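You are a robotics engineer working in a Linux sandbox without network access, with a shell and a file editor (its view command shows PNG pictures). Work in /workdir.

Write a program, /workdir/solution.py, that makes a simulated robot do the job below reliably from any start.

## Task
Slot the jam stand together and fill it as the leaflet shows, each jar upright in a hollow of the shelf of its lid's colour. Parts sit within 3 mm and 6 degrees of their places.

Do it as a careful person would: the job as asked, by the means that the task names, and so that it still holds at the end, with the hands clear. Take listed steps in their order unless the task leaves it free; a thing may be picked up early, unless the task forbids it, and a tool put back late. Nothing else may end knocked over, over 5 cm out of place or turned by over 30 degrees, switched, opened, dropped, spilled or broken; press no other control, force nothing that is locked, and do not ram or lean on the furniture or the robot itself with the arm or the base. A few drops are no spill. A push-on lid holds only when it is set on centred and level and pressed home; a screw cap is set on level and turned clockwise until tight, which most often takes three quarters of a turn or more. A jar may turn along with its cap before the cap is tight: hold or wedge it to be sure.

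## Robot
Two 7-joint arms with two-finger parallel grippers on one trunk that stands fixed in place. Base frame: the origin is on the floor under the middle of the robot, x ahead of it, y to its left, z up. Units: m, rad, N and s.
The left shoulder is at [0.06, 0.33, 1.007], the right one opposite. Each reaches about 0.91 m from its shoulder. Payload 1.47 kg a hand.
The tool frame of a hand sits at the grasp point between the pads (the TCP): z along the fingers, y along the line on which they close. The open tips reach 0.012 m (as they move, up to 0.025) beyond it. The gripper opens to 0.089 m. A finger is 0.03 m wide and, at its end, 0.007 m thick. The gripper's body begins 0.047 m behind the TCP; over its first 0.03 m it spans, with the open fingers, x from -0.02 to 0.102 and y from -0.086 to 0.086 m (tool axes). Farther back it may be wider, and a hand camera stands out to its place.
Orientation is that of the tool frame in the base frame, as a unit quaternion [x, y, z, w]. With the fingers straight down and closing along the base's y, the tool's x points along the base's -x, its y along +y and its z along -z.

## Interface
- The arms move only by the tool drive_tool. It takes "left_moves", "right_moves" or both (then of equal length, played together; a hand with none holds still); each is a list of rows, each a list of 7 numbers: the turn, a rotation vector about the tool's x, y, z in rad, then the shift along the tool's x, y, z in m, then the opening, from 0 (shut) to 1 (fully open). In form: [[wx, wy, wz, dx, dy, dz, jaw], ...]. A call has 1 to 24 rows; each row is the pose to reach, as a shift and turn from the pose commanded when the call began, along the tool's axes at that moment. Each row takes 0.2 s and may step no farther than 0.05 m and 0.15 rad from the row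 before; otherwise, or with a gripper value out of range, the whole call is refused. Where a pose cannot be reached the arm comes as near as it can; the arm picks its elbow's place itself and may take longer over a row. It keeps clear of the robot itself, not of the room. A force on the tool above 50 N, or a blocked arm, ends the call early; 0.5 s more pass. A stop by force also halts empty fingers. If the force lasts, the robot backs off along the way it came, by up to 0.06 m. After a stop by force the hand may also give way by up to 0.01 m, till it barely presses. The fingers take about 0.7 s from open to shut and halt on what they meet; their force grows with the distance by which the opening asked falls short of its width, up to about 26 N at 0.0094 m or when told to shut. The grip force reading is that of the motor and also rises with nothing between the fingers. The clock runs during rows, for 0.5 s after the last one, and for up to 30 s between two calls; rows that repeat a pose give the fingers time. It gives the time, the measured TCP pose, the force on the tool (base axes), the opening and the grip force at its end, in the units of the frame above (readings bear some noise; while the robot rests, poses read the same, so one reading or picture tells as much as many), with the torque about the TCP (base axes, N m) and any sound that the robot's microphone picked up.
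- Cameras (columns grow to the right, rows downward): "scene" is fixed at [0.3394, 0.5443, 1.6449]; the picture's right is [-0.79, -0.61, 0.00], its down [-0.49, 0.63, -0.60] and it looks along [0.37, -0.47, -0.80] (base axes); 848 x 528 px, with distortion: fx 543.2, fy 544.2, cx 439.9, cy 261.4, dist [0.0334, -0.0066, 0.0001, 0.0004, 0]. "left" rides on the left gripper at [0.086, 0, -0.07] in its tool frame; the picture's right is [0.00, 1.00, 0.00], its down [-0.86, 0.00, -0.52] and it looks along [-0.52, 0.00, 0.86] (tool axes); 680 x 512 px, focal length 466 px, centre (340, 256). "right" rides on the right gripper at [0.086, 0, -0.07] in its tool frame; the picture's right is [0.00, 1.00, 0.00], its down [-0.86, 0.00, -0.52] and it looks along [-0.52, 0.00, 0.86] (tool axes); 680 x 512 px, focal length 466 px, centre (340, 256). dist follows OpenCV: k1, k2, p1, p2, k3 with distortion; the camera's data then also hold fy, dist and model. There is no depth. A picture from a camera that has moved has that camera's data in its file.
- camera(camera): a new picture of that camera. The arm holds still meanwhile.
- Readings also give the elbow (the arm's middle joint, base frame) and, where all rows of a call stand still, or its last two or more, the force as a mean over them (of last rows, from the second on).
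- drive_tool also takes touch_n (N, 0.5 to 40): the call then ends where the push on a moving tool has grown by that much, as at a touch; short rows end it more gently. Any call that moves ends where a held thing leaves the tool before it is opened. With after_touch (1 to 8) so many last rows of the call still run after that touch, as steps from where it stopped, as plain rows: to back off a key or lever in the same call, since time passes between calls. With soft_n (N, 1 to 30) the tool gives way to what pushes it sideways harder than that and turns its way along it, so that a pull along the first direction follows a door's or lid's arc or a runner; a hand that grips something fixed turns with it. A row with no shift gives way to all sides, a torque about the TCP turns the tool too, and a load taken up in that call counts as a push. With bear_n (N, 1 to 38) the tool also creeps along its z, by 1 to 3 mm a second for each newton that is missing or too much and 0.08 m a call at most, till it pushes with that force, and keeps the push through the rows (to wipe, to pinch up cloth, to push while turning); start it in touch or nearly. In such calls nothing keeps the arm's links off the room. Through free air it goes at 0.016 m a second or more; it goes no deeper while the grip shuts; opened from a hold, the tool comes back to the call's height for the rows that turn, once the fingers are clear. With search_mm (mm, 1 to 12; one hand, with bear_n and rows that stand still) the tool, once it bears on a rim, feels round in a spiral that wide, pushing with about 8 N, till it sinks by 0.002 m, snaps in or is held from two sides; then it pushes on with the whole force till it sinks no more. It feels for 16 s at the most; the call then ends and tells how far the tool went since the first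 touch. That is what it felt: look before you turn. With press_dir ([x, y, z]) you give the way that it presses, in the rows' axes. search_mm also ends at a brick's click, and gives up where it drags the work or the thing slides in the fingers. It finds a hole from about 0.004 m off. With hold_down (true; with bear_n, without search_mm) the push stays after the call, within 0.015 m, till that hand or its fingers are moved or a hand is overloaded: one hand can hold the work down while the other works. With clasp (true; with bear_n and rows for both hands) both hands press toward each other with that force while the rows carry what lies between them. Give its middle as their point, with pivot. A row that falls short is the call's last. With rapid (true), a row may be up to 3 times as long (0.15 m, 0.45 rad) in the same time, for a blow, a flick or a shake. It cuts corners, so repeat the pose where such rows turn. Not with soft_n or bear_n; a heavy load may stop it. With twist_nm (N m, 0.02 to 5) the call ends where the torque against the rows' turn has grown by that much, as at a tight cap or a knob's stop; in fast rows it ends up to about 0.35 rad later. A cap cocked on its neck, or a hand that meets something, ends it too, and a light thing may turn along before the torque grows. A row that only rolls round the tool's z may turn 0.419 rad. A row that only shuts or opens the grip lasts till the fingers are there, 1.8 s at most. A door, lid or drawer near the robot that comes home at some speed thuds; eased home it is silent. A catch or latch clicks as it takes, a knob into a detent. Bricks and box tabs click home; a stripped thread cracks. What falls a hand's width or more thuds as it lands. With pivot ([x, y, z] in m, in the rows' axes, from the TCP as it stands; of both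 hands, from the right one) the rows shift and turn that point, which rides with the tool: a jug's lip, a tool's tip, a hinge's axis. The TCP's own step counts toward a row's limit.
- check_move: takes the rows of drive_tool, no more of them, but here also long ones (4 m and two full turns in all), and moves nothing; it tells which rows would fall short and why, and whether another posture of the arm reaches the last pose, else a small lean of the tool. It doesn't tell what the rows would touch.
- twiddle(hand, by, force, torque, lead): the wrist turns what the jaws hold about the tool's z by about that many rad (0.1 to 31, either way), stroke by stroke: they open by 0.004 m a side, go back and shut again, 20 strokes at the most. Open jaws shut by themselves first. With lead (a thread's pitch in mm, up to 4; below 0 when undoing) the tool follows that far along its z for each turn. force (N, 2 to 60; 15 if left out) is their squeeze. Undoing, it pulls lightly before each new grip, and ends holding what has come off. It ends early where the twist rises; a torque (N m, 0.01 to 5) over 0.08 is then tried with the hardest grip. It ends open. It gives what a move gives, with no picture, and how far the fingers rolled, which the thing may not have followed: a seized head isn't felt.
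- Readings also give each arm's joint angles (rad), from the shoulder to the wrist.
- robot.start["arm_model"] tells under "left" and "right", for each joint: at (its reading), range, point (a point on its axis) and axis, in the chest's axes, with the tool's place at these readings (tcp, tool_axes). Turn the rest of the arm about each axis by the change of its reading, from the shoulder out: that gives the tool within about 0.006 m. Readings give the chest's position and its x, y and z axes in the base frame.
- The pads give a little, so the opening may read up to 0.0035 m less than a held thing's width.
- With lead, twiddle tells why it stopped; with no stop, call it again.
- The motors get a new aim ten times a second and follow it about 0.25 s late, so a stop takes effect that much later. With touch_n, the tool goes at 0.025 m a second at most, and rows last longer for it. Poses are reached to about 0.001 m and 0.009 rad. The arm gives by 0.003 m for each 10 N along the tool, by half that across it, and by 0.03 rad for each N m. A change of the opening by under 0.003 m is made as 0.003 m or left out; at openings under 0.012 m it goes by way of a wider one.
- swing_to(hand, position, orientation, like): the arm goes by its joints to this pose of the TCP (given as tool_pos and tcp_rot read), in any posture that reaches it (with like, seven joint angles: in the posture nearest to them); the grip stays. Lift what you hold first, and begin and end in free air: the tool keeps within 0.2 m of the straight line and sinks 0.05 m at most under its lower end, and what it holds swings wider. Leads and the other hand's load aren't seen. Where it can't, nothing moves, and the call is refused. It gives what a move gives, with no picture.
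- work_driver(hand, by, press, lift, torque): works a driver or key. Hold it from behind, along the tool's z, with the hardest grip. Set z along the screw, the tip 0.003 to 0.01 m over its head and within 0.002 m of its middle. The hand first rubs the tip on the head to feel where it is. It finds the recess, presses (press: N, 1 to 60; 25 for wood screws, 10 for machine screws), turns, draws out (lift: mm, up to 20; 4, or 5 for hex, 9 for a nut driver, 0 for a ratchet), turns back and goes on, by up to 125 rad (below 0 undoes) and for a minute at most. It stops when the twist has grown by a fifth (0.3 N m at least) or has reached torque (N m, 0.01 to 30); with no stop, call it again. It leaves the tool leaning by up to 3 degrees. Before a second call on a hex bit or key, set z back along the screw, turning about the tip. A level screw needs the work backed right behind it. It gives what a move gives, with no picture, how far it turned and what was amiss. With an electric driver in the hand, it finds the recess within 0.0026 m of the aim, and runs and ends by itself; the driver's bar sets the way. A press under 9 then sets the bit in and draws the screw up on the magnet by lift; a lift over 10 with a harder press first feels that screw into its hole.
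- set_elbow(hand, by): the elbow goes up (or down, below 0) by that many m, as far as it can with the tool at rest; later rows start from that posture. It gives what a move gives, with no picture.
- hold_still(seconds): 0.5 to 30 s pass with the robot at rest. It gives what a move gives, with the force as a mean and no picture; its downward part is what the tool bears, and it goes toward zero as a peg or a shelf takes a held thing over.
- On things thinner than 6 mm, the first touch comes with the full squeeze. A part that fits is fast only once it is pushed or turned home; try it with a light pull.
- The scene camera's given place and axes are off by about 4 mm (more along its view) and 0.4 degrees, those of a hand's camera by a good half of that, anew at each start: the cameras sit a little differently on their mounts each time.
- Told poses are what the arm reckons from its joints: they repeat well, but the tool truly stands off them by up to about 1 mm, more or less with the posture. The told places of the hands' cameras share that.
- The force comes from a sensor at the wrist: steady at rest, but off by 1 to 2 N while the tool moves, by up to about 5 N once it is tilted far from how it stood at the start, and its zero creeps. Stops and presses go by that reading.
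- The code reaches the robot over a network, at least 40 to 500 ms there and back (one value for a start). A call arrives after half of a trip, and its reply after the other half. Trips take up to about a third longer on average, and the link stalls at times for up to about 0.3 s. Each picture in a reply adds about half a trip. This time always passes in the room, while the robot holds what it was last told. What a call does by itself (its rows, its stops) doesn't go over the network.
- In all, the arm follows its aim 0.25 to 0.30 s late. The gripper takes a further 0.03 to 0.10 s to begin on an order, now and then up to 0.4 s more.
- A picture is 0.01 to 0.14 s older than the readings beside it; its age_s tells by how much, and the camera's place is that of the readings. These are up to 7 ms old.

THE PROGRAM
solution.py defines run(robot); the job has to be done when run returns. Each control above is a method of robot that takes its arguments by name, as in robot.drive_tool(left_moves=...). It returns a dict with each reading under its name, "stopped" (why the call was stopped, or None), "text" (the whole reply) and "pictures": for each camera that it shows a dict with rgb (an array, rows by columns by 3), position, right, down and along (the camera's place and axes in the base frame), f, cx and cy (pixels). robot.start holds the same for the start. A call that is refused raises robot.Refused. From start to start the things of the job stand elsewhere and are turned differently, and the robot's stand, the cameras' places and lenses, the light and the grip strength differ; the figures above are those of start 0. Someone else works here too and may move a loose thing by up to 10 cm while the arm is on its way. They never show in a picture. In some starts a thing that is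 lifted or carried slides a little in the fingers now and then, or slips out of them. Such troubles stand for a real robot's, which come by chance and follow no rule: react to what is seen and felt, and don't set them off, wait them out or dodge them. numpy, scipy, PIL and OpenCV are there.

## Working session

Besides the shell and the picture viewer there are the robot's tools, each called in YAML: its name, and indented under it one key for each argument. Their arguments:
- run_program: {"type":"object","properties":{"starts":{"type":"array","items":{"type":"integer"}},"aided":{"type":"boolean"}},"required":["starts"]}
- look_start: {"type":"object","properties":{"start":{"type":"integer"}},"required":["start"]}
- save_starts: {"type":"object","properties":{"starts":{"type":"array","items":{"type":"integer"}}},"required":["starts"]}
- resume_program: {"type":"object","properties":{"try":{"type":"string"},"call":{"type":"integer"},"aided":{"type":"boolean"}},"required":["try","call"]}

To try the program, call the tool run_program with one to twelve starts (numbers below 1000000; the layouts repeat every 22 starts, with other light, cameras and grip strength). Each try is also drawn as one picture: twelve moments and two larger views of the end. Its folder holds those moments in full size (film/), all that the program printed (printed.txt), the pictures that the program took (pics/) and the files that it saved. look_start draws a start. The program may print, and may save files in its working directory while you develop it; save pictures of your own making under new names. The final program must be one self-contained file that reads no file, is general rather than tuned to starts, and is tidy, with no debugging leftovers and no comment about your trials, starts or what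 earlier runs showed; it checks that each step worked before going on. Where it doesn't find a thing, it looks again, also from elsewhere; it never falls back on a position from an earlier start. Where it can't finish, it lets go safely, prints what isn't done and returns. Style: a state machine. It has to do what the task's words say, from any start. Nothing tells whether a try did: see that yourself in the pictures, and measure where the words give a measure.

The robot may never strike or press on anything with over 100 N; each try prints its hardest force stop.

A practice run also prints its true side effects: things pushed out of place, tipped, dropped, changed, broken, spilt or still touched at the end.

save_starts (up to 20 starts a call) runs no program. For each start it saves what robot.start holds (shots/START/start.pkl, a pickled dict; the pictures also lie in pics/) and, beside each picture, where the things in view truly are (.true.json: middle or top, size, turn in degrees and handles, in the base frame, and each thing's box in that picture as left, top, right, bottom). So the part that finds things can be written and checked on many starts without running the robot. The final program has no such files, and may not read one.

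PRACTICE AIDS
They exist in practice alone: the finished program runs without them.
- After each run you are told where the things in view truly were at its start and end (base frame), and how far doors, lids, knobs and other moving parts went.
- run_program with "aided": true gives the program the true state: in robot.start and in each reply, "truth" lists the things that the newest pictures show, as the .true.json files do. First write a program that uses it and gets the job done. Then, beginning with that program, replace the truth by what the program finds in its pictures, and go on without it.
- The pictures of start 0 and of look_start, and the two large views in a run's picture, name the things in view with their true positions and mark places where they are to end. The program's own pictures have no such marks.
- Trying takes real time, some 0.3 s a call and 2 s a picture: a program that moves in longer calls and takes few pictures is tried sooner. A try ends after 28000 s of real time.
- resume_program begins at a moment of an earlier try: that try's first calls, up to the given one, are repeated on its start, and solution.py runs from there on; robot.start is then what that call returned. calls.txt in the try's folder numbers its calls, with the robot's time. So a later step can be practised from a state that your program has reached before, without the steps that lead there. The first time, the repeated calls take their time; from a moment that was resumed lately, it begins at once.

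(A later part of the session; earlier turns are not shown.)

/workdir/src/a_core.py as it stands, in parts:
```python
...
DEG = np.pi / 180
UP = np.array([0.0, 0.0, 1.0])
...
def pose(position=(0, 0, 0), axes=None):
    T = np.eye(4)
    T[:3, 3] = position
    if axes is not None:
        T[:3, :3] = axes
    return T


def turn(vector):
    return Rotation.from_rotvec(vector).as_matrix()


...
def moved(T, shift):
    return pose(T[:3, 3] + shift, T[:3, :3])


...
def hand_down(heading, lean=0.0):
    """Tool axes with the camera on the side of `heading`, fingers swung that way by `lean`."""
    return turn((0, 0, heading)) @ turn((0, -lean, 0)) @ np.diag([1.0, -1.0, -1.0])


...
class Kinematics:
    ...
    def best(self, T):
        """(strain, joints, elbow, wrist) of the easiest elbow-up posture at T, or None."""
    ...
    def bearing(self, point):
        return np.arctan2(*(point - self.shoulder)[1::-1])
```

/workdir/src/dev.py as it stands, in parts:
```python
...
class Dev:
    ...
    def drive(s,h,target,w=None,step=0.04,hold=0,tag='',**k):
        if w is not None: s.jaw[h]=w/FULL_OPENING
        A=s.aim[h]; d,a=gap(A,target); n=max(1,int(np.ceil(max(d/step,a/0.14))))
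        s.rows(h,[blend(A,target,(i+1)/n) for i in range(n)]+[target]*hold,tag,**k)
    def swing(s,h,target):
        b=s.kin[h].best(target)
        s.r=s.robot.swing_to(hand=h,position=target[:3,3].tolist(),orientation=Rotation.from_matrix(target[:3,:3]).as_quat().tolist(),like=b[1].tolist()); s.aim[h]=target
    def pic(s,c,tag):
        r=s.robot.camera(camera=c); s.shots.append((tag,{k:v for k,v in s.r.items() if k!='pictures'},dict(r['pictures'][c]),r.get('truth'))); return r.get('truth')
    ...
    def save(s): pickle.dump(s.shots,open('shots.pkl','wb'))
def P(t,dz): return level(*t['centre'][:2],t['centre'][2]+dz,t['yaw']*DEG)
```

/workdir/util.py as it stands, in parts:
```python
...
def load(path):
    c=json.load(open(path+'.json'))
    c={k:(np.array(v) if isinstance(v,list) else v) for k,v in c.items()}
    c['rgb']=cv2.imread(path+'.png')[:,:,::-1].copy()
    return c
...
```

```bash
cd /workdir; cat $(ls -d runs/* | tail -1)/printed.txt | head -36 | cut -c1-200
```

```text
at t 10.7 err [ 0.5 -0.1 -0.2] mrad [ 1. -1.  1.] F [0.8, 0.2, 0.1] M [-0.03, 0.12, -0.02] w 0.0259  []
grip t 12.2 err [ 0.5 -0.  -0. ] mrad [ 1. -1.  1.] F [0.5, 0.5, 0.3] M [-0.04, 0.12, 0.01] w 0.0093  []
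lift 2 t 13.5 err [ 0.2  0.1 -0.1] mrad [1. 1. 1.] F [0.7, 0.3, -0.6] M [-0.04, 0.12, -0.01] w 0.009  []
lift 5 t 14.7 err [ 0.4  0.1 -0.3] mrad [1. 1. 1.] F [0.6, 0.1, -0.8] M [-0.02, 0.1, 0.0] w 0.009  []
lift 10 t 15.9 err [ 0.5 -0.   0.2] mrad [ 1. -1.  1.] F [0.8, 0.3, -0.8] M [-0.05, 0.13, -0.02] w 0.009  []
18 t 28.1 err [-0.6  0.  -0.1] mrad [-0.  2. -2.] F [0.5, 0.3, -0.4] M [-0.04, 0.09, -0.01] w 0.009  []
16 at [-0.4 -0.2 15.7] F [0.6, 0.3, -0.6] [-0.05, 0.1, 0.0] 
15 at [-0.3 -0.2 14.6] F [0.5, 0.4, -0.6] [-0.07, 0.1, -0.01] 
14 at [-0.3 -0.2 14.6] F [0.5, 0.3, -0.3] [-0.05, 0.11, -0.01] 
13 at [-0.3 -0.1 13. ] F [1.1, 0.4, -0.3] [-0.05, 0.07, 0.0] 
12 at [ 0.1  0.  12.5] F [1.3, 0.5, 1.2] [-0.03, -0.02, 0.04] 
11 at [ 0.1  0.3 10.9] F [1.2, 0.8, 0.5] [-0.06, 0.05, 0.0] 
10 at [ 0.1  0.3 10.9] F [0.8, 0.5, 0.4] [-0.02, 0.08, 0.01] 
9 at [ 0.4  0.4 10.6] F [1.5, 0.4, 1.7] [-0.06, 0.12, 0.01] 
8 at [0.5 0.4 9.2] F [1.4, 0.5, 2.6] [-0.06, 0.12, 0.0] 
7 at [0.6 0.5 8.5] F [2.3, 1.0, 3.0] [-0.03, 0.15, 0.0] 
6 at [0.7 0.3 7.7] F [1.4, 0.7, 3.3] [-0.03, 0.14, 0.0] 
5 at [0.7 0.2 7.4] F [2.0, 1.1, 3.8] [0.0, 0.16, -0.02] 
4 at [1.1 0.4 6.3] F [1.4, 1.3, 4.0] [-0.05, 0.2, -0.02] 
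3 at [1.2 0.4 6.3] F [1.2, 1.1, 3.9] [-0.02, 0.18, -0.01] 
2 at [0.7 0.3 5.4] F [1.7, 1.6, 4.1] [-0.01, 0.17, -0.02] 
1 at [0.9 0.1 3.9] F [1.1, 1.1, 3.3] [-0.05, 0.15, 0.0] 
0 at [1.  0.1 2.5] F [1.1, 1.5, 3.6] [-0.05, 0.18, 0.0] 
-1 at [1.1 0.1 2.1] F [1.0, 1.5, 3.8] [-0.03, 0.22, 0.0] 
-2 at [0.7 0.2 2. ] F [-0.2, 1.9, 4.9] [0.04, 0.06, 0.03] 
-3 at [0.7 0.1 2. ] F [-0.8, 2.8, 6.5] [0.05, 0.12, 0.03] 
-4 at [0.7 0.1 2. ] F [-1.2, 3.3, 7.8] [0.08, 0.2, 0.0] 
-5 at [0.7 0.1 2. ] F [-1.9, 3.8, 9.1] [0.09, 0.21, 0.01] 
-6 at [0.7 0.  2. ] F [-2.5, 4.2, 10.4] [0.14, 0.21, 0.01] 
-7 at [0.8 0.  2. ] F [-3.0, 4.7, 11.6] [0.17, 0.23, 0.01] 
-8 at [0.8 0.  2. ] F [-2.9, 4.7, 11.8] [0.16, 0.3, 0.01] 
open t 60.1 err [0.7 0.2 9.9] mrad [ 0. -0. -2.] F [0.8, 0.5, 0.5] M [-0.07, 0.13, -0.02] w 0.0262  []
   truth slate foot [0.564, -0.044, 0.76] -78.0 0 [0.75, 0.77]
   truth stepped side [0.534, 0.168, 0.815] -87.0 0 [0.756, 0.873]
   truth stepped side [0.585, -0.138, 0.817] -78.0 0 [0.758, 0.875]
at t 66.3 err [-0.3 -0.   0.3] mrad [ 1. -1.  1.] F [0.7, 0.2, 0.3] M [-0.04, 0.11, 0.0] w 0.0262  []
```

```bash
cd /workdir
python3 - <<'E'
import pickle,cv2,numpy as np
S=pickle.load(open('runs/009_start4/shots.pkl','rb')); S6=pickle.load(open('runs/006_start4/shots.pkl','rb'))
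sel=[s for s in S[:9] if s[0] in('hover','grip','held','above','face','above18')]+[s for s in S6 if s[0] in('purple hover','purple held','orange hover','orange held','red held','purple jar held')][:6]
ims=[]
for s in sel:
    im=s[2]['rgb'][:,:,::-1].copy(); cv2.putText(im,s[0],(5,20),0,0.7,(0,255,255),2); ims.append(cv2.resize(im,None,fx=0.8,fy=0.8,interpolation=cv2.INTER_AREA))
cv2.imwrite('tmp/a.png',np.vstack([np.hstack(ims[j:j+3]) for j in (0,3,6,9)]))
E
```

```text
(no output)
```

View /workdir/tmp/a.png

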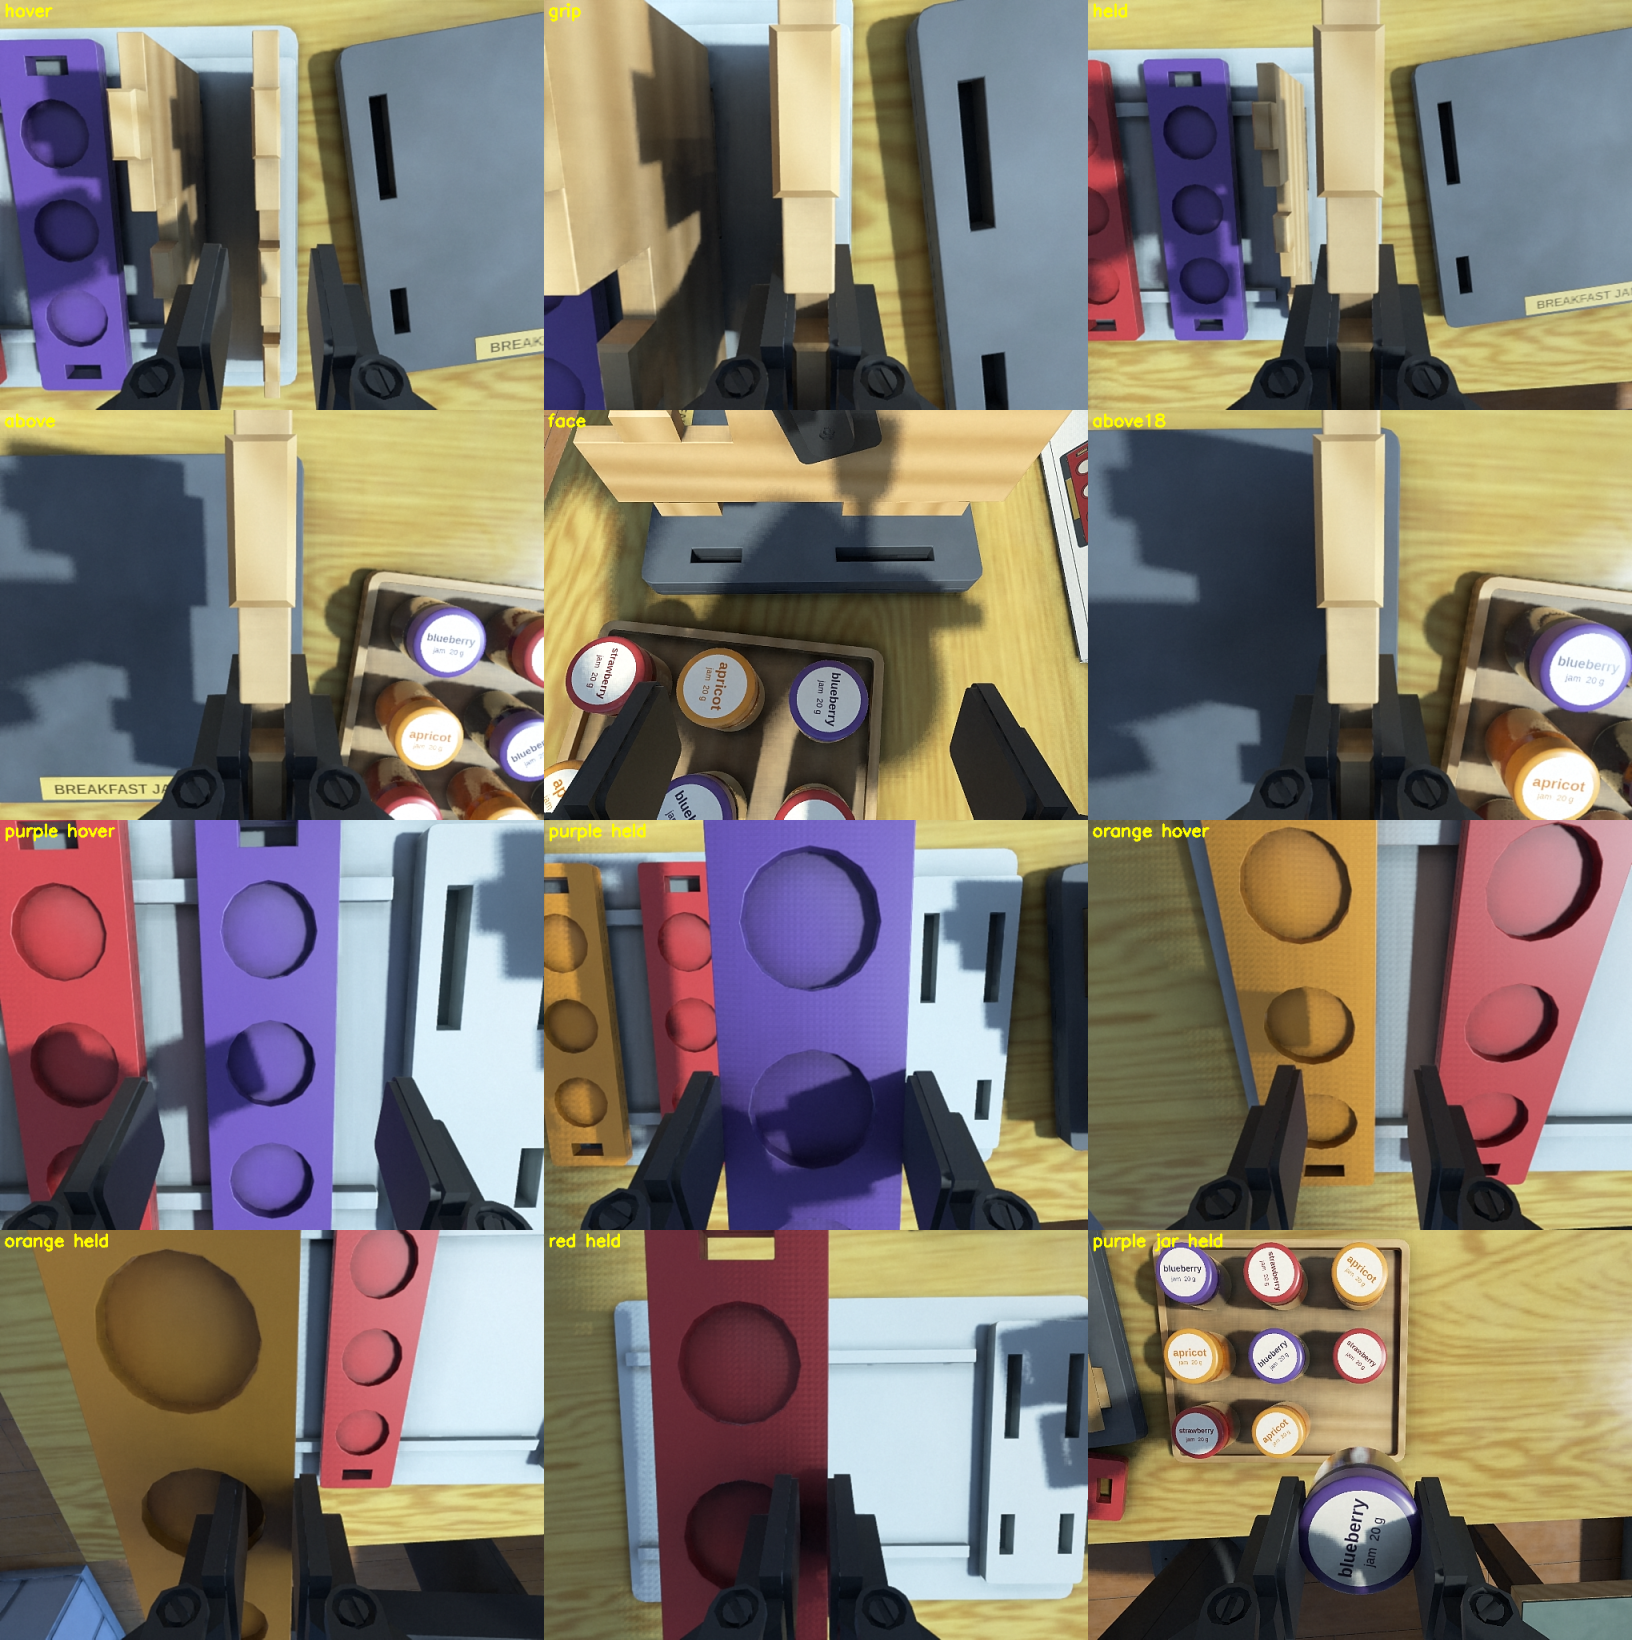

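```bash
cd /workdir
cat > src/t4.py <<'E'
MOUNT=pose((0.0852,0,-0.0705),np.array([[0,1,0],[-0.8558,0,-0.5173],[-0.5173,0,0.8558]]).T)
def run(robot):
    d=Dev(robot); T=d.T
    def campose(cam,heading,lean=31.15*DEG):
        R=hand_down(heading,lean); return pose(np.array(cam)-R@MOUNT[:3,3],R)
    def go(h,A,tag):
        if d.kin[h].best(A) is None: return False
        try: d.swing(h,A)
        except robot.Refused: return False
        d.pic(h,tag); return True
    for h in ('left','right'):
        A=d.aim[h].copy(); A[2,3]=1.16; d.drive(h,A)
    go('left',campose((0.52,0.30,1.30),0),'survey'); go('right',campose((0.50,-0.42,1.30),0),'survey')
    go('right',campose((0.70,-0.15,1.28),0.2),'survey')
    d.swing('right',pose((0.3,-0.55,1.15),hand_down(-0.7)))
    go('left',campose((0.72,0.15,1.28),-0.2),'survey')
    d.swing('left',pose((0.3,0.55,1.15),hand_down(0.7)))
    truth={}
    d.pic('scene','scene')
    for s in d.shots:
        for t in s[3]: truth.setdefault(t['name'],t)
    for h,name in (('left','purple jar shelf'),('right','slate foot')):
        c=np.array(truth[name]['centre']); b=d.kin[h].bearing(c)
        for dh in (-1.3,0,1.3):
            for back in (0,0.05,0.1,0.15,0.2,0.25):
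                cam=c+[-back*np.cos(b),-back*np.sin(b),0.33]
                a=(c-cam)/np.linalg.norm(c-cam); A=campose(cam,b+dh)
                v=np.cross(-UP,a); R=turn(v)@A[:3,:3]
                if go(h,pose(cam-R@MOUNT[:3,3],R),'calib'): break
        if h=='left':
            t=truth['stepped side']; R=hand_down(np.pi/2,25*DEG)
            go(h,P(t,0)@pose((0,0.0,0.14),R),'side')
        else:
            t=truth.get('purple jam jar')
            if t: go(h,moved(pose(t['centre'],hand_down(d.kin[h].bearing(np.array(t['centre'])),25*DEG)),[0,0,0.16]),'jar')
        A=d.aim[h].copy(); A[2,3]=1.08; A[:2,3]=0.8*A[:2,3]+0.2*d.kin[h].shoulder[:2]; d.drive(h,A)
        if h=='left': d.swing('left',pose((0.3,0.55,1.15),hand_down(0.7)))
    d.save()
E
cat src/a_core.py src/dev.py src/t4.py > solution.py
```

```text
(no output)
```

run_program:
  starts: [0,1,2,5,8,9,11,14,15,17,18,20]
  aided: true

```text
start 0: the program ran to its end; ended at 46 s after 32 calls; force stops 0; side effects: none; picture: runs/010_start0/film.png
truly, at the start (base frame, m): slate foot middle [0.741, -0.071, 0.76], turned -13.0 degrees; stepped side middle [0.715, 0.163, 0.815], turned -99.0 degrees; stepped side middle [0.709, 0.119, 0.815], turned -99.0 degrees; red jar shelf middle [0.741, 0.329, 0.768], turned -9.0 degrees; red jam jar middle [0.632, -0.265, 0.776], turned -94.0 degrees; red jam jar middle [0.678, -0.384, 0.776], turned -134.0 degrees; red jam jar middle [0.736, -0.33, 0.776], turned -174.0 degrees; orange jar shelf middle [0.754, 0.416, 0.768], turned -9.0 degrees; orange jam jar middle [0.628, -0.323, 0.776], turned -54.0 degrees; orange jam jar middle [0.686, -0.268, 0.776], turned -94.0 degrees; orange jam jar middle [0.732, -0.388, 0.776], turned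 -134.0 degrees; purple jar shelf middle [0.727, 0.242, 0.768], turned -9.0 degrees; purple jam jar middle [0.625, -0.381, 0.776], turned -14.0 degrees; purple jam jar middle [0.682, -0.326, 0.776], turned -54.0 degrees; purple jam jar middle [0.746, -0.265, 0.776], turned -77.0 degrees; rimmed jar board middle [0.682, -0.326, 0.756], turned -94.0 degrees
truly, at the end (base frame, m): slate foot middle [0.741, -0.071, 0.76], turned -13.0 degrees; stepped side middle [0.715, 0.163, 0.815], turned -99.0 degrees; stepped side middle [0.709, 0.119, 0.815], turned -99.0 degrees; red jar shelf middle [0.741, 0.329, 0.768], turned -9.0 degrees; red jam jar middle [0.632, -0.265, 0.776], turned -94.0 degrees; red jam jar middle [0.678, -0.384, 0.776], turned -134.0 degrees; red jam jar middle [0.736, -0.33, 0.776], turned -174.0 degrees; orange jar shelf middle [0.754, 0.416, 0.768], turned -9.0 degrees; orange jam jar middle [0.628, -0.323, 0.776], turned -54.0 degrees; orange jam jar middle [0.686, -0.268, 0.776], turned -94.0 degrees; orange jam jar middle [0.732, -0.388, 0.776], turned -134.0 degrees; purple jar shelf middle [0.727, 0.242, 0.768], turned -9.0 degrees; purple jam jar middle [0.625, -0.381, 0.776], turned -14.0 degrees; purple jam jar middle [0.682, -0.326, 0.776], turned -54.0 degrees; purple jam jar middle [0.746, -0.265, 0.776], turned -77.0 degrees; rimmed jar board middle [0.682, -0.326, 0.756], turned -94.0 degrees

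start 1: the program ran to its end; ended at 52 s after 32 calls; force stops 0; side effects: none; picture: runs/010_start1/film.png
truly, at the start (base frame, m): slate foot middle [0.494, -0.031, 0.76], turned -173.0 degrees; stepped side middle [0.42, 0.192, 0.815], turned -79.0 degrees; stepped side middle [0.428, 0.148, 0.815], turned -79.0 degrees; red jar shelf middle [0.389, 0.358, 0.768], turned 11.0 degrees; red jam jar middle [0.461, -0.227, 0.776], turned -72.0 degrees; red jam jar middle [0.549, -0.321, 0.776], turned -112.0 degrees; red jam jar middle [0.582, -0.249, 0.776], turned -152.0 degrees; orange jar shelf middle [0.373, 0.444, 0.768], turned 11.0 degrees; orange jam jar middle [0.479, -0.282, 0.776], turned -32.0 degrees; orange jam jar middle [0.512, -0.21, 0.776], turned -72.0 degrees; orange jam jar middle [0.6, -0.304, 0.776], turned -112.0 degrees; purple jar shelf middle [0.405, 0.271, 0.768], turned 11.0 degrees; purple jam jar middle [0.497, -0.338, 0.776], turned 8.0 degrees; purple jam jar middle [0.53, -0.266, 0.776], turned -32.0 degrees; purple jam jar middle [0.563, -0.193, 0.776], turned -72.0 degrees; rimmed jar board middle [0.53, -0.266, 0.756], turned -72.0 degrees
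truly, at the end (base frame, m): slate foot middle [0.494, -0.031, 0.76], turned -173.0 degrees; stepped side middle [0.42, 0.192, 0.815], turned -79.0 degrees; stepped side middle [0.428, 0.148, 0.815], turned -79.0 degrees; red jar shelf middle [0.389, 0.358, 0.768], turned 11.0 degrees; red jam jar middle [0.461, -0.227, 0.776], turned -72.0 degrees; red jam jar middle [0.549, -0.321, 0.776], turned -112.0 degrees; red jam jar middle [0.582, -0.249, 0.776], turned -152.0 degrees; orange jar shelf middle [0.373, 0.444, 0.768], turned 11.0 degrees; orange jam jar middle [0.479, -0.282, 0.776], turned -32.0 degrees; orange jam jar middle [0.512, -0.21, 0.776], turned -72.0 degrees; orange jam jar middle [0.6, -0.304, 0.776], turned -112.0 degrees; purple jar shelf middle [0.405, 0.271, 0.768], turned 11.0 degrees; purple jam jar middle [0.497, -0.338, 0.776], turned 8.0 degrees; purple jam jar middle [0.53, -0.266, 0.776], turned -32.0 degrees; purple jam jar middle [0.563, -0.193, 0.776], turned -72.0 degrees; rimmed jar board middle [0.53, -0.266, 0.756], turned -72.0 degrees

start 2: the program ran to its end; ended at 49 s after 31 calls; force stops 0; side effects: none; picture: runs/010_start2/film.png
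truly, at the start (base frame, m): slate foot middle [0.404, -0.063, 0.76], turned -81.0 degrees; stepped side middle [0.342, 0.152, 0.815], turned -92.0 degrees; stepped side middle [0.34, 0.107, 0.815], turned -92.0 degrees; red jar shelf middle [0.347, 0.32, 0.768], turned -2.0 degrees; red jam jar middle [0.287, -0.256, 0.776], turned -89.0 degrees; red jam jar middle [0.343, -0.371, 0.776], turned -129.0 degrees; red jam jar middle [0.396, -0.312, 0.776], turned -169.0 degrees; orange jar shelf middle [0.349, 0.408, 0.768], turned -2.0 degrees; orange jam jar middle [0.288, -0.314, 0.776], turned -49.0 degrees; orange jam jar middle [0.341, -0.255, 0.776], turned -89.0 degrees; orange jam jar middle [0.397, -0.37, 0.776], turned -129.0 degrees; purple jar shelf middle [0.344, 0.232, 0.768], turned -2.0 degrees; purple jam jar middle [0.289, -0.372, 0.776], turned -9.0 degrees; purple jam jar middle [0.342, -0.313, 0.776], turned -49.0 degrees; purple jam jar middle [0.395, -0.254, 0.776], turned -89.0 degrees; leaflet middle [0.649, 0.005, 0.883], turned -89.0 degrees
truly, at the end (base frame, m): slate foot middle [0.404, -0.063, 0.76], turned -81.0 degrees; stepped side middle [0.342, 0.152, 0.815], turned -92.0 degrees; stepped side middle [0.34, 0.107, 0.815], turned -92.0 degrees; red jar shelf middle [0.347, 0.32, 0.768], turned -2.0 degrees; red jam jar middle [0.287, -0.256, 0.776], turned -89.0 degrees; red jam jar middle [0.343, -0.371, 0.776], turned -129.0 degrees; red jam jar middle [0.396, -0.312, 0.776], turned -169.0 degrees; orange jar shelf middle [0.349, 0.408, 0.768], turned -2.0 degrees; orange jam jar middle [0.288, -0.314, 0.776], turned -49.0 degrees; orange jam jar middle [0.341, -0.255, 0.776], turned -89.0 degrees; orange jam jar middle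 [0.397, -0.37, 0.776], turned -129.0 degrees; purple jar shelf middle [0.344, 0.232, 0.768], turned -2.0 degrees; purple jam jar middle [0.289, -0.372, 0.776], turned -9.0 degrees; purple jam jar middle [0.342, -0.313, 0.776], turned -49.0 degrees; purple jam jar middle [0.395, -0.254, 0.776], turned -89.0 degrees; rimmed jar board middle [0.342, -0.313, 0.756], turned -89.0 degrees

start 5: the program ran to its end; ended at 52 s after 32 calls; force stops 0; side effects: none; picture: runs/010_start5/film.png
truly, at the start (base frame, m): slate foot middle [0.656, -0.126, 0.76], turned 166.0 degrees; stepped side middle [0.709, 0.089, 0.815], turned -94.0 degrees; stepped side middle [0.706, 0.044, 0.815], turned -94.0 degrees; red jar shelf middle [0.72, 0.257, 0.768], turned -4.0 degrees; red jam jar middle [0.596, -0.315, 0.776], turned -92.0 degrees; red jam jar middle [0.647, -0.433, 0.776], turned -132.0 degrees; red jam jar middle [0.702, -0.376, 0.776], turned -172.0 degrees; orange jar shelf middle [0.726, 0.344, 0.768], turned -4.0 degrees; orange jam jar middle [0.594, -0.373, 0.776], turned -52.0 degrees; orange jam jar middle [0.65, -0.317, 0.776], turned -92.0 degrees; orange jam jar middle [0.701, -0.434, 0.776], turned -132.0 degrees; purple jar shelf middle [0.714, 0.169, 0.768], turned -4.0 degrees; purple jam jar middle [0.593, -0.431, 0.776], turned -12.0 degrees; purple jam jar middle [0.648, -0.375, 0.776], turned -52.0 degrees; purple jam jar middle [0.704, -0.318, 0.776], turned -92.0 degrees; copper hopper middle [0.14, -0.848, 0.773], turned 133.0 degrees
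truly, at the end (base frame, m): slate foot middle [0.656, -0.126, 0.76], turned 166.0 degrees; stepped side middle [0.709, 0.089, 0.815], turned -94.0 degrees; stepped side middle [0.706, 0.044, 0.815], turned -94.0 degrees; red jar shelf middle [0.72, 0.257, 0.768], turned -4.0 degrees; red jam jar middle [0.596, -0.315, 0.776], turned -92.0 degrees; red jam jar middle [0.647, -0.433, 0.776], turned -132.0 degrees; red jam jar middle [0.702, -0.376, 0.776], turned -172.0 degrees; orange jar shelf middle [0.726, 0.344, 0.768], turned -4.0 degrees; orange jam jar middle [0.594, -0.373, 0.776], turned -52.0 degrees; orange jam jar middle [0.65, -0.317, 0.776], turned -92.0 degrees; orange jam jar middle [0.701, -0.434, 0.776], turned -132.0 degrees; purple jar shelf middle [0.714, 0.169, 0.768], turned -4.0 degrees; purple jam jar middle [0.593, -0.431, 0.776], turned -12.0 degrees; purple jam jar middle [0.648, -0.375, 0.776], turned -52.0 degrees; purple jam jar middle [0.704, -0.318, 0.776], turned -92.0 degrees; rimmed jar board middle [0.648, -0.375, 0.756], turned -92.0 degrees

start 8: the program ran to its end; ended at 52 s after 32 calls; force stops 0; side effects: none; picture: runs/010_start8/film.png
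truly, at the start (base frame, m): slate foot middle [0.647, -0.046, 0.76], turned 18.0 degrees; stepped side middle [0.614, 0.173, 0.815], turned -86.0 degrees; stepped side middle [0.617, 0.128, 0.815], turned -86.0 degrees; red jar shelf middle [0.602, 0.341, 0.768], turned 4.0 degrees; red jam jar middle [0.594, -0.24, 0.776], turned -82.0 degrees; red jam jar middle [0.664, -0.347, 0.776], turned -122.0 degrees; red jam jar middle [0.709, -0.282, 0.776], turned -162.0 degrees; orange jar shelf middle [0.596, 0.429, 0.768], turned 4.0 degrees; orange jam jar middle [0.602, -0.297, 0.776], turned -42.0 degrees; orange jam jar middle [0.647, -0.232, 0.776], turned -82.0 degrees; orange jam jar middle [0.717, -0.339, 0.776], turned -122.0 degrees; purple jar shelf middle [0.608, 0.253, 0.768], turned 4.0 degrees; purple jam jar middle [0.61, -0.355, 0.776], turned -2.0 degrees; purple jam jar middle [0.655, -0.29, 0.776], turned -42.0 degrees; purple jam jar middle [0.701, -0.225, 0.776], turned -82.0 degrees; ribbed parts board middle [0.606, 0.291, 0.759], turned -86.0 degrees
truly, at the end (base frame, m): slate foot middle [0.647, -0.046, 0.76], turned 18.0 degrees; stepped side middle [0.614, 0.173, 0.815], turned -86.0 degrees; stepped side middle [0.617, 0.128, 0.815], turned -86.0 degrees; red jar shelf middle [0.602, 0.341, 0.768], turned 4.0 degrees; red jam jar middle [0.594, -0.24, 0.776], turned -82.0 degrees; red jam jar middle [0.664, -0.347, 0.776], turned -122.0 degrees; red jam jar middle [0.709, -0.282, 0.776], turned -162.0 degrees; orange jar shelf middle [0.596, 0.429, 0.768], turned 4.0 degrees; orange jam jar middle [0.602, -0.297, 0.776], turned -42.0 degrees; orange jam jar middle [0.647, -0.232, 0.776], turned -82.0 degrees; orange jam jar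 middle [0.717, -0.339, 0.776], turned -122.0 degrees; purple jar shelf middle [0.608, 0.253, 0.768], turned 4.0 degrees; purple jam jar middle [0.61, -0.355, 0.776], turned -2.0 degrees; purple jam jar middle [0.655, -0.29, 0.776], turned -42.0 degrees; purple jam jar middle [0.701, -0.225, 0.776], turned -82.0 degrees; rimmed jar board middle [0.655, -0.29, 0.756], turned -82.0 degrees

start 9: the program ran to its end; ended at 59 s after 32 calls; force stops 0; side effects: none; picture: runs/010_start9/film.png
truly, at the start (base frame, m): slate foot middle [0.726, -0.036, 0.76], turned -95.0 degrees; stepped side middle [0.725, 0.186, 0.815], turned -86.0 degrees; stepped side middle [0.728, 0.141, 0.815], turned -86.0 degrees; red jar shelf middle [0.713, 0.353, 0.768], turned 4.0 degrees; red jam jar middle [0.613, -0.231, 0.776], turned -83.0 degrees; red jam jar middle [0.681, -0.339, 0.776], turned -123.0 degrees; red jam jar middle [0.728, -0.275, 0.776], turned -163.0 degrees; orange jar shelf middle [0.707, 0.441, 0.768], turned 4.0 degrees; orange jam jar middle [0.621, -0.289, 0.776], turned -43.0 degrees; orange jam jar middle [0.667, -0.224, 0.776], turned -83.0 degrees; orange jam jar middle [0.735, -0.333, 0.776], turned -123.0 degrees; purple jar shelf middle [0.719, 0.266, 0.768], turned 4.0 degrees; purple jam jar middle [0.628, -0.346, 0.776], turned -3.0 degrees; purple jam jar middle [0.674, -0.282, 0.776], turned -43.0 degrees; purple jam jar middle [0.721, -0.218, 0.776], turned -83.0 degrees; rimmed jar board middle [0.674, -0.282, 0.756], turned -83.0 degrees
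truly, at the end (base frame, m): slate foot middle [0.726, -0.036, 0.76], turned -95.0 degrees; stepped side middle [0.725, 0.186, 0.815], turned -86.0 degrees; stepped side middle [0.728, 0.141, 0.815], turned -86.0 degrees; red jar shelf middle [0.713, 0.353, 0.768], turned 4.0 degrees; red jam jar middle [0.613, -0.231, 0.776], turned -83.0 degrees; red jam jar middle [0.681, -0.339, 0.776], turned -123.0 degrees; red jam jar middle [0.728, -0.275, 0.776], turned -163.0 degrees; orange jar shelf middle [0.707, 0.441, 0.768], turned 4.0 degrees; orange jam jar middle [0.621, -0.289, 0.776], turned -43.0 degrees; orange jam jar middle [0.667, -0.224, 0.776], turned -83.0 degrees; orange jam jar middle [0.735, -0.333, 0.776], turned -123.0 degrees; purple jar shelf middle [0.719, 0.266, 0.768], turned 4.0 degrees; purple jam jar middle [0.628, -0.346, 0.776], turned -3.0 degrees; purple jam jar middle [0.674, -0.282, 0.776], turned -43.0 degrees; purple jam jar middle [0.721, -0.218, 0.776], turned -83.0 degrees; rimmed jar board middle [0.674, -0.282, 0.756], turned -83.0 degrees

start 11: the program ran to its end; ended at 58 s after 32 calls; force stops 0; side effects: none; picture: runs/010_start11/film.png
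truly, at the start (base frame, m): slate foot middle [0.565, -0.257, 0.76], turned 155.0 degrees; stepped side middle [0.658, -0.04, 0.815], turned -94.0 degrees; stepped side middle [0.655, -0.085, 0.815], turned -94.0 degrees; red jar shelf middle [0.67, 0.128, 0.768], turned -4.0 degrees; red jam jar middle [0.473, -0.424, 0.776], turned -102.0 degrees; red jam jar middle [0.502, -0.549, 0.776], turned -142.0 degrees; red jam jar middle [0.566, -0.503, 0.776], turned 178.0 degrees; orange jar shelf middle [0.677, 0.215, 0.768], turned -4.0 degrees; orange jam jar middle [0.461, -0.481, 0.776], turned -62.0 degrees; orange jam jar middle [0.525, -0.435, 0.776], turned -102.0 degrees; orange jam jar middle [0.555, -0.56, 0.776], turned -142.0 degrees; purple jar shelf middle [0.664, 0.04, 0.768], turned -4.0 degrees; purple jam jar middle [0.449, -0.538, 0.776], turned -22.0 degrees; purple jam jar middle [0.514, -0.492, 0.776], turned -62.0 degrees; purple jam jar middle [0.578, -0.446, 0.776], turned -102.0 degrees; rimmed jar board middle [0.514, -0.492, 0.756], turned -102.0 degrees
truly, at the end (base frame, m): slate foot middle [0.565, -0.257, 0.76], turned 155.0 degrees; stepped side middle [0.658, -0.04, 0.815], turned -94.0 degrees; stepped side middle [0.655, -0.085, 0.815], turned -94.0 degrees; red jar shelf middle [0.67, 0.128, 0.768], turned -4.0 degrees; red jam jar middle [0.473, -0.424, 0.776], turned -102.0 degrees; red jam jar middle [0.502, -0.549, 0.776], turned -142.0 degrees; red jam jar middle [0.566, -0.503, 0.776], turned 178.0 degrees; orange jar shelf middle [0.677, 0.215, 0.768], turned -4.0 degrees; orange jam jar middle [0.461, -0.481, 0.776], turned -62.0 degrees; orange jam jar middle [0.525, -0.435, 0.776], turned -102.0 degrees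; orange jam jar middle [0.555, -0.56, 0.776], turned -142.0 degrees; purple jar shelf middle [0.664, 0.04, 0.768], turned -4.0 degrees; purple jam jar middle [0.449, -0.538, 0.776], turned -22.0 degrees; purple jam jar middle [0.514, -0.492, 0.776], turned -62.0 degrees; purple jam jar middle [0.578, -0.446, 0.776], turned -102.0 degrees; rimmed jar board middle [0.514, -0.492, 0.756], turned -102.0 degrees

start 14: the program ran to its end; ended at 48 s after 32 calls; force stops 0; side effects: none; picture: runs/010_start14/film.png
truly, at the start (base frame, m): slate foot middle [0.604, -0.141, 0.76], turned -100.0 degrees; stepped side middle [0.597, 0.105, 0.815], turned -98.0 degrees; stepped side middle [0.591, 0.061, 0.815], turned -98.0 degrees; red jar shelf middle [0.621, 0.272, 0.768], turned -8.0 degrees; red jam jar middle [0.461, -0.307, 0.776], turned -99.0 degrees; red jam jar middle [0.495, -0.43, 0.776], turned -139.0 degrees; red jam jar middle [0.558, -0.381, 0.776], turned -179.0 degrees; orange jar shelf middle [0.634, 0.359, 0.768], turned -8.0 degrees; orange jam jar middle [0.451, -0.364, 0.776], turned -59.0 degrees; orange jam jar middle [0.514, -0.316, 0.776], turned -99.0 degrees; orange jam jar middle [0.548, -0.439, 0.776], turned -139.0 degrees; purple jar shelf middle [0.608, 0.184, 0.768], turned -8.0 degrees; purple jam jar middle [0.442, -0.421, 0.776], turned -19.0 degrees; purple jam jar middle [0.505, -0.373, 0.776], turned -59.0 degrees; purple jam jar middle [0.567, -0.324, 0.776], turned -99.0 degrees; rimmed jar board middle [0.505, -0.373, 0.756], turned -99.0 degrees
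truly, at the end (base frame, m): slate foot middle [0.604, -0.141, 0.76], turned -100.0 degrees; stepped side middle [0.597, 0.105, 0.815], turned -98.0 degrees; stepped side middle [0.591, 0.061, 0.815], turned -98.0 degrees; red jar shelf middle [0.621, 0.272, 0.768], turned -8.0 degrees; red jam jar middle [0.461, -0.307, 0.776], turned -99.0 degrees; red jam jar middle [0.495, -0.43, 0.776], turned -139.0 degrees; red jam jar middle [0.558, -0.381, 0.776], turned -179.0 degrees; orange jar shelf middle [0.634, 0.359, 0.768], turned -8.0 degrees; orange jam jar middle [0.451, -0.364, 0.776], turned -59.0 degrees; orange jam jar middle [0.514, -0.316, 0.776], turned -99.0 degrees; orange jam jar middle [0.548, -0.439, 0.776], turned -139.0 degrees; purple jar shelf middle [0.608, 0.184, 0.768], turned -8.0 degrees; purple jam jar middle [0.442, -0.421, 0.776], turned -19.0 degrees; purple jam jar middle [0.505, -0.373, 0.776], turned -59.0 degrees; purple jam jar middle [0.567, -0.324, 0.776], turned -99.0 degrees; rimmed jar board middle [0.505, -0.373, 0.756], turned -99.0 degrees

start 15: the program ran to its end; ended at 51 s after 30 calls; force stops 0; side effects: none; picture: runs/010_start15/film.png
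truly, at the start (base frame, m): slate foot middle [0.605, -0.444, 0.76], turned -120.0 degrees; stepped side middle [0.7, -0.241, 0.815], turned -131.0 degrees; stepped side middle [0.671, -0.275, 0.815], turned -131.0 degrees; red jar shelf middle [0.809, -0.113, 0.768], turned -41.0 degrees; red jam jar middle [0.402, -0.54, 0.776], turned -121.0 degrees; red jam jar middle [0.389, -0.667, 0.776], turned -161.0 degrees; red jam jar middle [0.465, -0.645, 0.776], turned 159.0 degrees; orange jar shelf middle [0.866, -0.047, 0.768], turned -41.0 degrees; orange jam jar middle [0.372, -0.59, 0.776], turned -81.0 degrees; orange jam jar middle [0.448, -0.568, 0.776], turned -121.0 degrees; orange jam jar middle [0.435, -0.695, 0.776], turned -161.0 degrees; purple jar shelf middle [0.752, -0.18, 0.768], turned -41.0 degrees; purple jam jar middle [0.342, -0.639, 0.776], turned -41.0 degrees; purple jam jar middle [0.418, -0.618, 0.776], turned -81.0 degrees; purple jam jar middle [0.495, -0.596, 0.776], turned -121.0 degrees; rimmed jar board middle [0.418, -0.618, 0.756], turned -121.0 degrees
truly, at the end (base frame, m): slate foot middle [0.605, -0.444, 0.76], turned -120.0 degrees; stepped side middle [0.7, -0.241, 0.815], turned -131.0 degrees; stepped side middle [0.671, -0.275, 0.815], turned -131.0 degrees; red jar shelf middle [0.809, -0.113, 0.768], turned -41.0 degrees; red jam jar middle [0.402, -0.54, 0.776], turned -121.0 degrees; red jam jar middle [0.389, -0.667, 0.776], turned -161.0 degrees; red jam jar middle [0.465, -0.645, 0.776], turned 159.0 degrees; orange jar shelf middle [0.866, -0.047, 0.768], turned -41.0 degrees; orange jam jar middle [0.372, -0.59, 0.776], turned -81.0 degrees; orange jam jar middle [0.448, -0.568, 0.776], turned -121.0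 degrees; orange jam jar middle [0.435, -0.695, 0.776], turned -161.0 degrees; purple jar shelf middle [0.752, -0.18, 0.768], turned -41.0 degrees; purple jam jar middle [0.342, -0.639, 0.776], turned -41.0 degrees; purple jam jar middle [0.418, -0.618, 0.776], turned -81.0 degrees; purple jam jar middle [0.495, -0.596, 0.776], turned -121.0 degrees; rimmed jar board middle [0.418, -0.618, 0.756], turned -121.0 degrees

start 17: the program ran to its end; ended at 51 s after 32 calls; force stops 0; side effects: none; picture: runs/010_start17/film.png
truly, at the start (base frame, m): slate foot middle [0.619, 0.006, 0.76], turned -85.0 degrees; stepped side middle [0.558, 0.219, 0.815], turned -77.0 degrees; stepped side middle [0.568, 0.175, 0.815], turned -77.0 degrees; red jar shelf middle [0.521, 0.382, 0.768], turned 13.0 degrees; red jam jar middle [0.475, -0.206, 0.776], turned -87.0 degrees; red jam jar middle [0.535, -0.319, 0.776], turned -127.0 degrees; red jam jar middle [0.586, -0.258, 0.776], turned -167.0 degrees; orange jar shelf middle [0.502, 0.468, 0.768], turned 13.0 degrees; orange jam jar middle [0.478, -0.264, 0.776], turned -47.0 degrees; orange jam jar middle [0.529, -0.203, 0.776], turned -87.0 degrees; orange jam jar middle [0.589, -0.316, 0.776], turned -127.0 degrees; purple jar shelf middle [0.54, 0.297, 0.768], turned 13.0 degrees; purple jam jar middle [0.481, -0.322, 0.776], turned -7.0 degrees; purple jam jar middle [0.532, -0.261, 0.776], turned -47.0 degrees; purple jam jar middle [0.583, -0.2, 0.776], turned -87.0 degrees; rimmed jar board middle [0.532, -0.261, 0.756], turned -87.0 degrees
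truly, at the end (base frame, m): slate foot middle [0.619, 0.006, 0.76], turned -85.0 degrees; stepped side middle [0.558, 0.219, 0.815], turned -77.0 degrees; stepped side middle [0.568, 0.175, 0.815], turned -77.0 degrees; red jar shelf middle [0.521, 0.382, 0.768], turned 13.0 degrees; red jam jar middle [0.475, -0.206, 0.776], turned -87.0 degrees; red jam jar middle [0.535, -0.319, 0.776], turned -127.0 degrees; red jam jar middle [0.586, -0.258, 0.776], turned -167.0 degrees; orange jar shelf middle [0.502, 0.468, 0.768], turned 13.0 degrees; orange jam jar middle [0.478, -0.264, 0.776], turned -47.0 degrees; orange jam jar middle [0.529, -0.203, 0.776], turned -87.0 degrees; orange jam jar middle [0.589, -0.316, 0.776], turned -127.0 degrees; purple jar shelf middle [0.54, 0.297, 0.768], turned 13.0 degrees; purple jam jar middle [0.481, -0.322, 0.776], turned -7.0 degrees; purple jam jar middle [0.532, -0.261, 0.776], turned -47.0 degrees; purple jam jar middle [0.583, -0.2, 0.776], turned -87.0 degrees; rimmed jar board middle [0.532, -0.261, 0.756], turned -87.0 degrees

start 18: the program ran to its end; ended at 54 s after 30 calls; force stops 0; side effects: none; picture: runs/010_start18/film.png
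truly, at the start (base frame, m): slate foot middle [0.547, -0.414, 0.76], turned -124.0 degrees; stepped side middle [0.718, -0.242, 0.815], turned -116.0 degrees; stepped side middle [0.698, -0.282, 0.815], turned -116.0 degrees; red jar shelf middle [0.792, -0.091, 0.768], turned -26.0 degrees; red jam jar middle [0.419, -0.539, 0.776], turned -121.0 degrees; red jam jar middle [0.405, -0.667, 0.776], turned -161.0 degrees; red jam jar middle [0.481, -0.645, 0.776], turned 159.0 degrees; orange jar shelf middle [0.83, -0.012, 0.768], turned -26.0 degrees; orange jam jar middle [0.389, -0.589, 0.776], turned -81.0 degrees; orange jam jar middle [0.466, -0.568, 0.776], turned -121.0 degrees; orange jam jar middle [0.451, -0.695, 0.776], turned -161.0 degrees; purple jar shelf middle [0.753, -0.17, 0.768], turned -26.0 degrees; purple jam jar middle [0.359, -0.638, 0.776], turned -41.0 degrees; purple jam jar middle [0.435, -0.617, 0.776], turned -81.0 degrees; purple jam jar middle [0.512, -0.596, 0.776], turned -121.0 degrees; rimmed jar board middle [0.435, -0.617, 0.756], turned -121.0 degrees
truly, at the end (base frame, m): slate foot middle [0.547, -0.414, 0.76], turned -124.0 degrees; stepped side middle [0.718, -0.242, 0.815], turned -116.0 degrees; stepped side middle [0.698, -0.282, 0.815], turned -116.0 degrees; red jar shelf middle [0.792, -0.091, 0.768], turned -26.0 degrees; red jam jar middle [0.419, -0.539, 0.776], turned -121.0 degrees; red jam jar middle [0.405, -0.667, 0.776], turned -161.0 degrees; red jam jar middle [0.481, -0.645, 0.776], turned 159.0 degrees; orange jar shelf middle [0.83, -0.012, 0.768], turned -26.0 degrees; orange jam jar middle [0.389, -0.589, 0.776], turned -81.0 degrees; orange jam jar middle [0.466, -0.568, 0.776], turned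 -121.0 degrees; orange jam jar middle [0.451, -0.695, 0.776], turned -161.0 degrees; purple jar shelf middle [0.753, -0.17, 0.768], turned -26.0 degrees; purple jam jar middle [0.359, -0.638, 0.776], turned -41.0 degrees; purple jam jar middle [0.435, -0.617, 0.776], turned -81.0 degrees; purple jam jar middle [0.512, -0.596, 0.776], turned -121.0 degrees; rimmed jar board middle [0.435, -0.617, 0.756], turned -121.0 degrees

start 20: the program ran to its end; ended at 49 s after 32 calls; force stops 0; side effects: none; picture: runs/010_start20/film.png
truly, at the start (base frame, m): slate foot middle [0.7, -0.216, 0.76], turned -89.0 degrees; stepped side middle [0.647, 0.01, 0.815], turned -100.0 degrees; stepped side middle [0.639, -0.034, 0.815], turned -100.0 degrees; red jar shelf middle [0.676, 0.176, 0.768], turned -10.0 degrees; red jam jar middle [0.597, -0.391, 0.776], turned -95.0 degrees; red jam jar middle [0.64, -0.511, 0.776], turned -135.0 degrees; red jam jar middle [0.699, -0.458, 0.776], turned -175.0 degrees; orange jar shelf middle [0.691, 0.262, 0.768], turned -10.0 degrees; orange jam jar middle [0.591, -0.449, 0.776], turned -55.0 degrees; orange jam jar middle [0.65, -0.396, 0.776], turned -95.0 degrees; orange jam jar middle [0.694, -0.516, 0.776], turned -135.0 degrees; purple jar shelf middle [0.661, 0.089, 0.768], turned -10.0 degrees; purple jam jar middle [0.586, -0.507, 0.776], turned -15.0 degrees; purple jam jar middle [0.645, -0.454, 0.776], turned -55.0 degrees; purple jam jar middle [0.704, -0.401, 0.776], turned -95.0 degrees; ribbed parts board middle [0.668, 0.126, 0.759], turned -100.0 degrees
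truly, at the end (base frame, m): slate foot middle [0.7, -0.216, 0.76], turned -89.0 degrees; stepped side middle [0.647, 0.01, 0.815], turned -100.0 degrees; stepped side middle [0.639, -0.034, 0.815], turned -100.0 degrees; red jar shelf middle [0.676, 0.176, 0.768], turned -10.0 degrees; red jam jar middle [0.597, -0.391, 0.776], turned -95.0 degrees; red jam jar middle [0.64, -0.511, 0.776], turned -135.0 degrees; red jam jar middle [0.699, -0.458, 0.776], turned -175.0 degrees; orange jar shelf middle [0.691, 0.262, 0.768], turned -10.0 degrees; orange jam jar middle [0.591, -0.449, 0.776], turned -55.0 degrees; orange jam jar middle [0.65, -0.396, 0.776], turned -95.0 degrees; orange jam jar middle [0.694, -0.516, 0.776], turned -135.0 degrees; purple jar shelf middle [0.661, 0.089, 0.768], turned -10.0 degrees; purple jam jar middle [0.586, -0.507, 0.776], turned -15.0 degrees; purple jam jar middle [0.645, -0.454, 0.776], turned -55.0 degrees; purple jam jar middle [0.704, -0.401, 0.776], turned -95.0 degrees; rimmed jar board middle [0.645, -0.454, 0.756], turned -95.0 degrees
```

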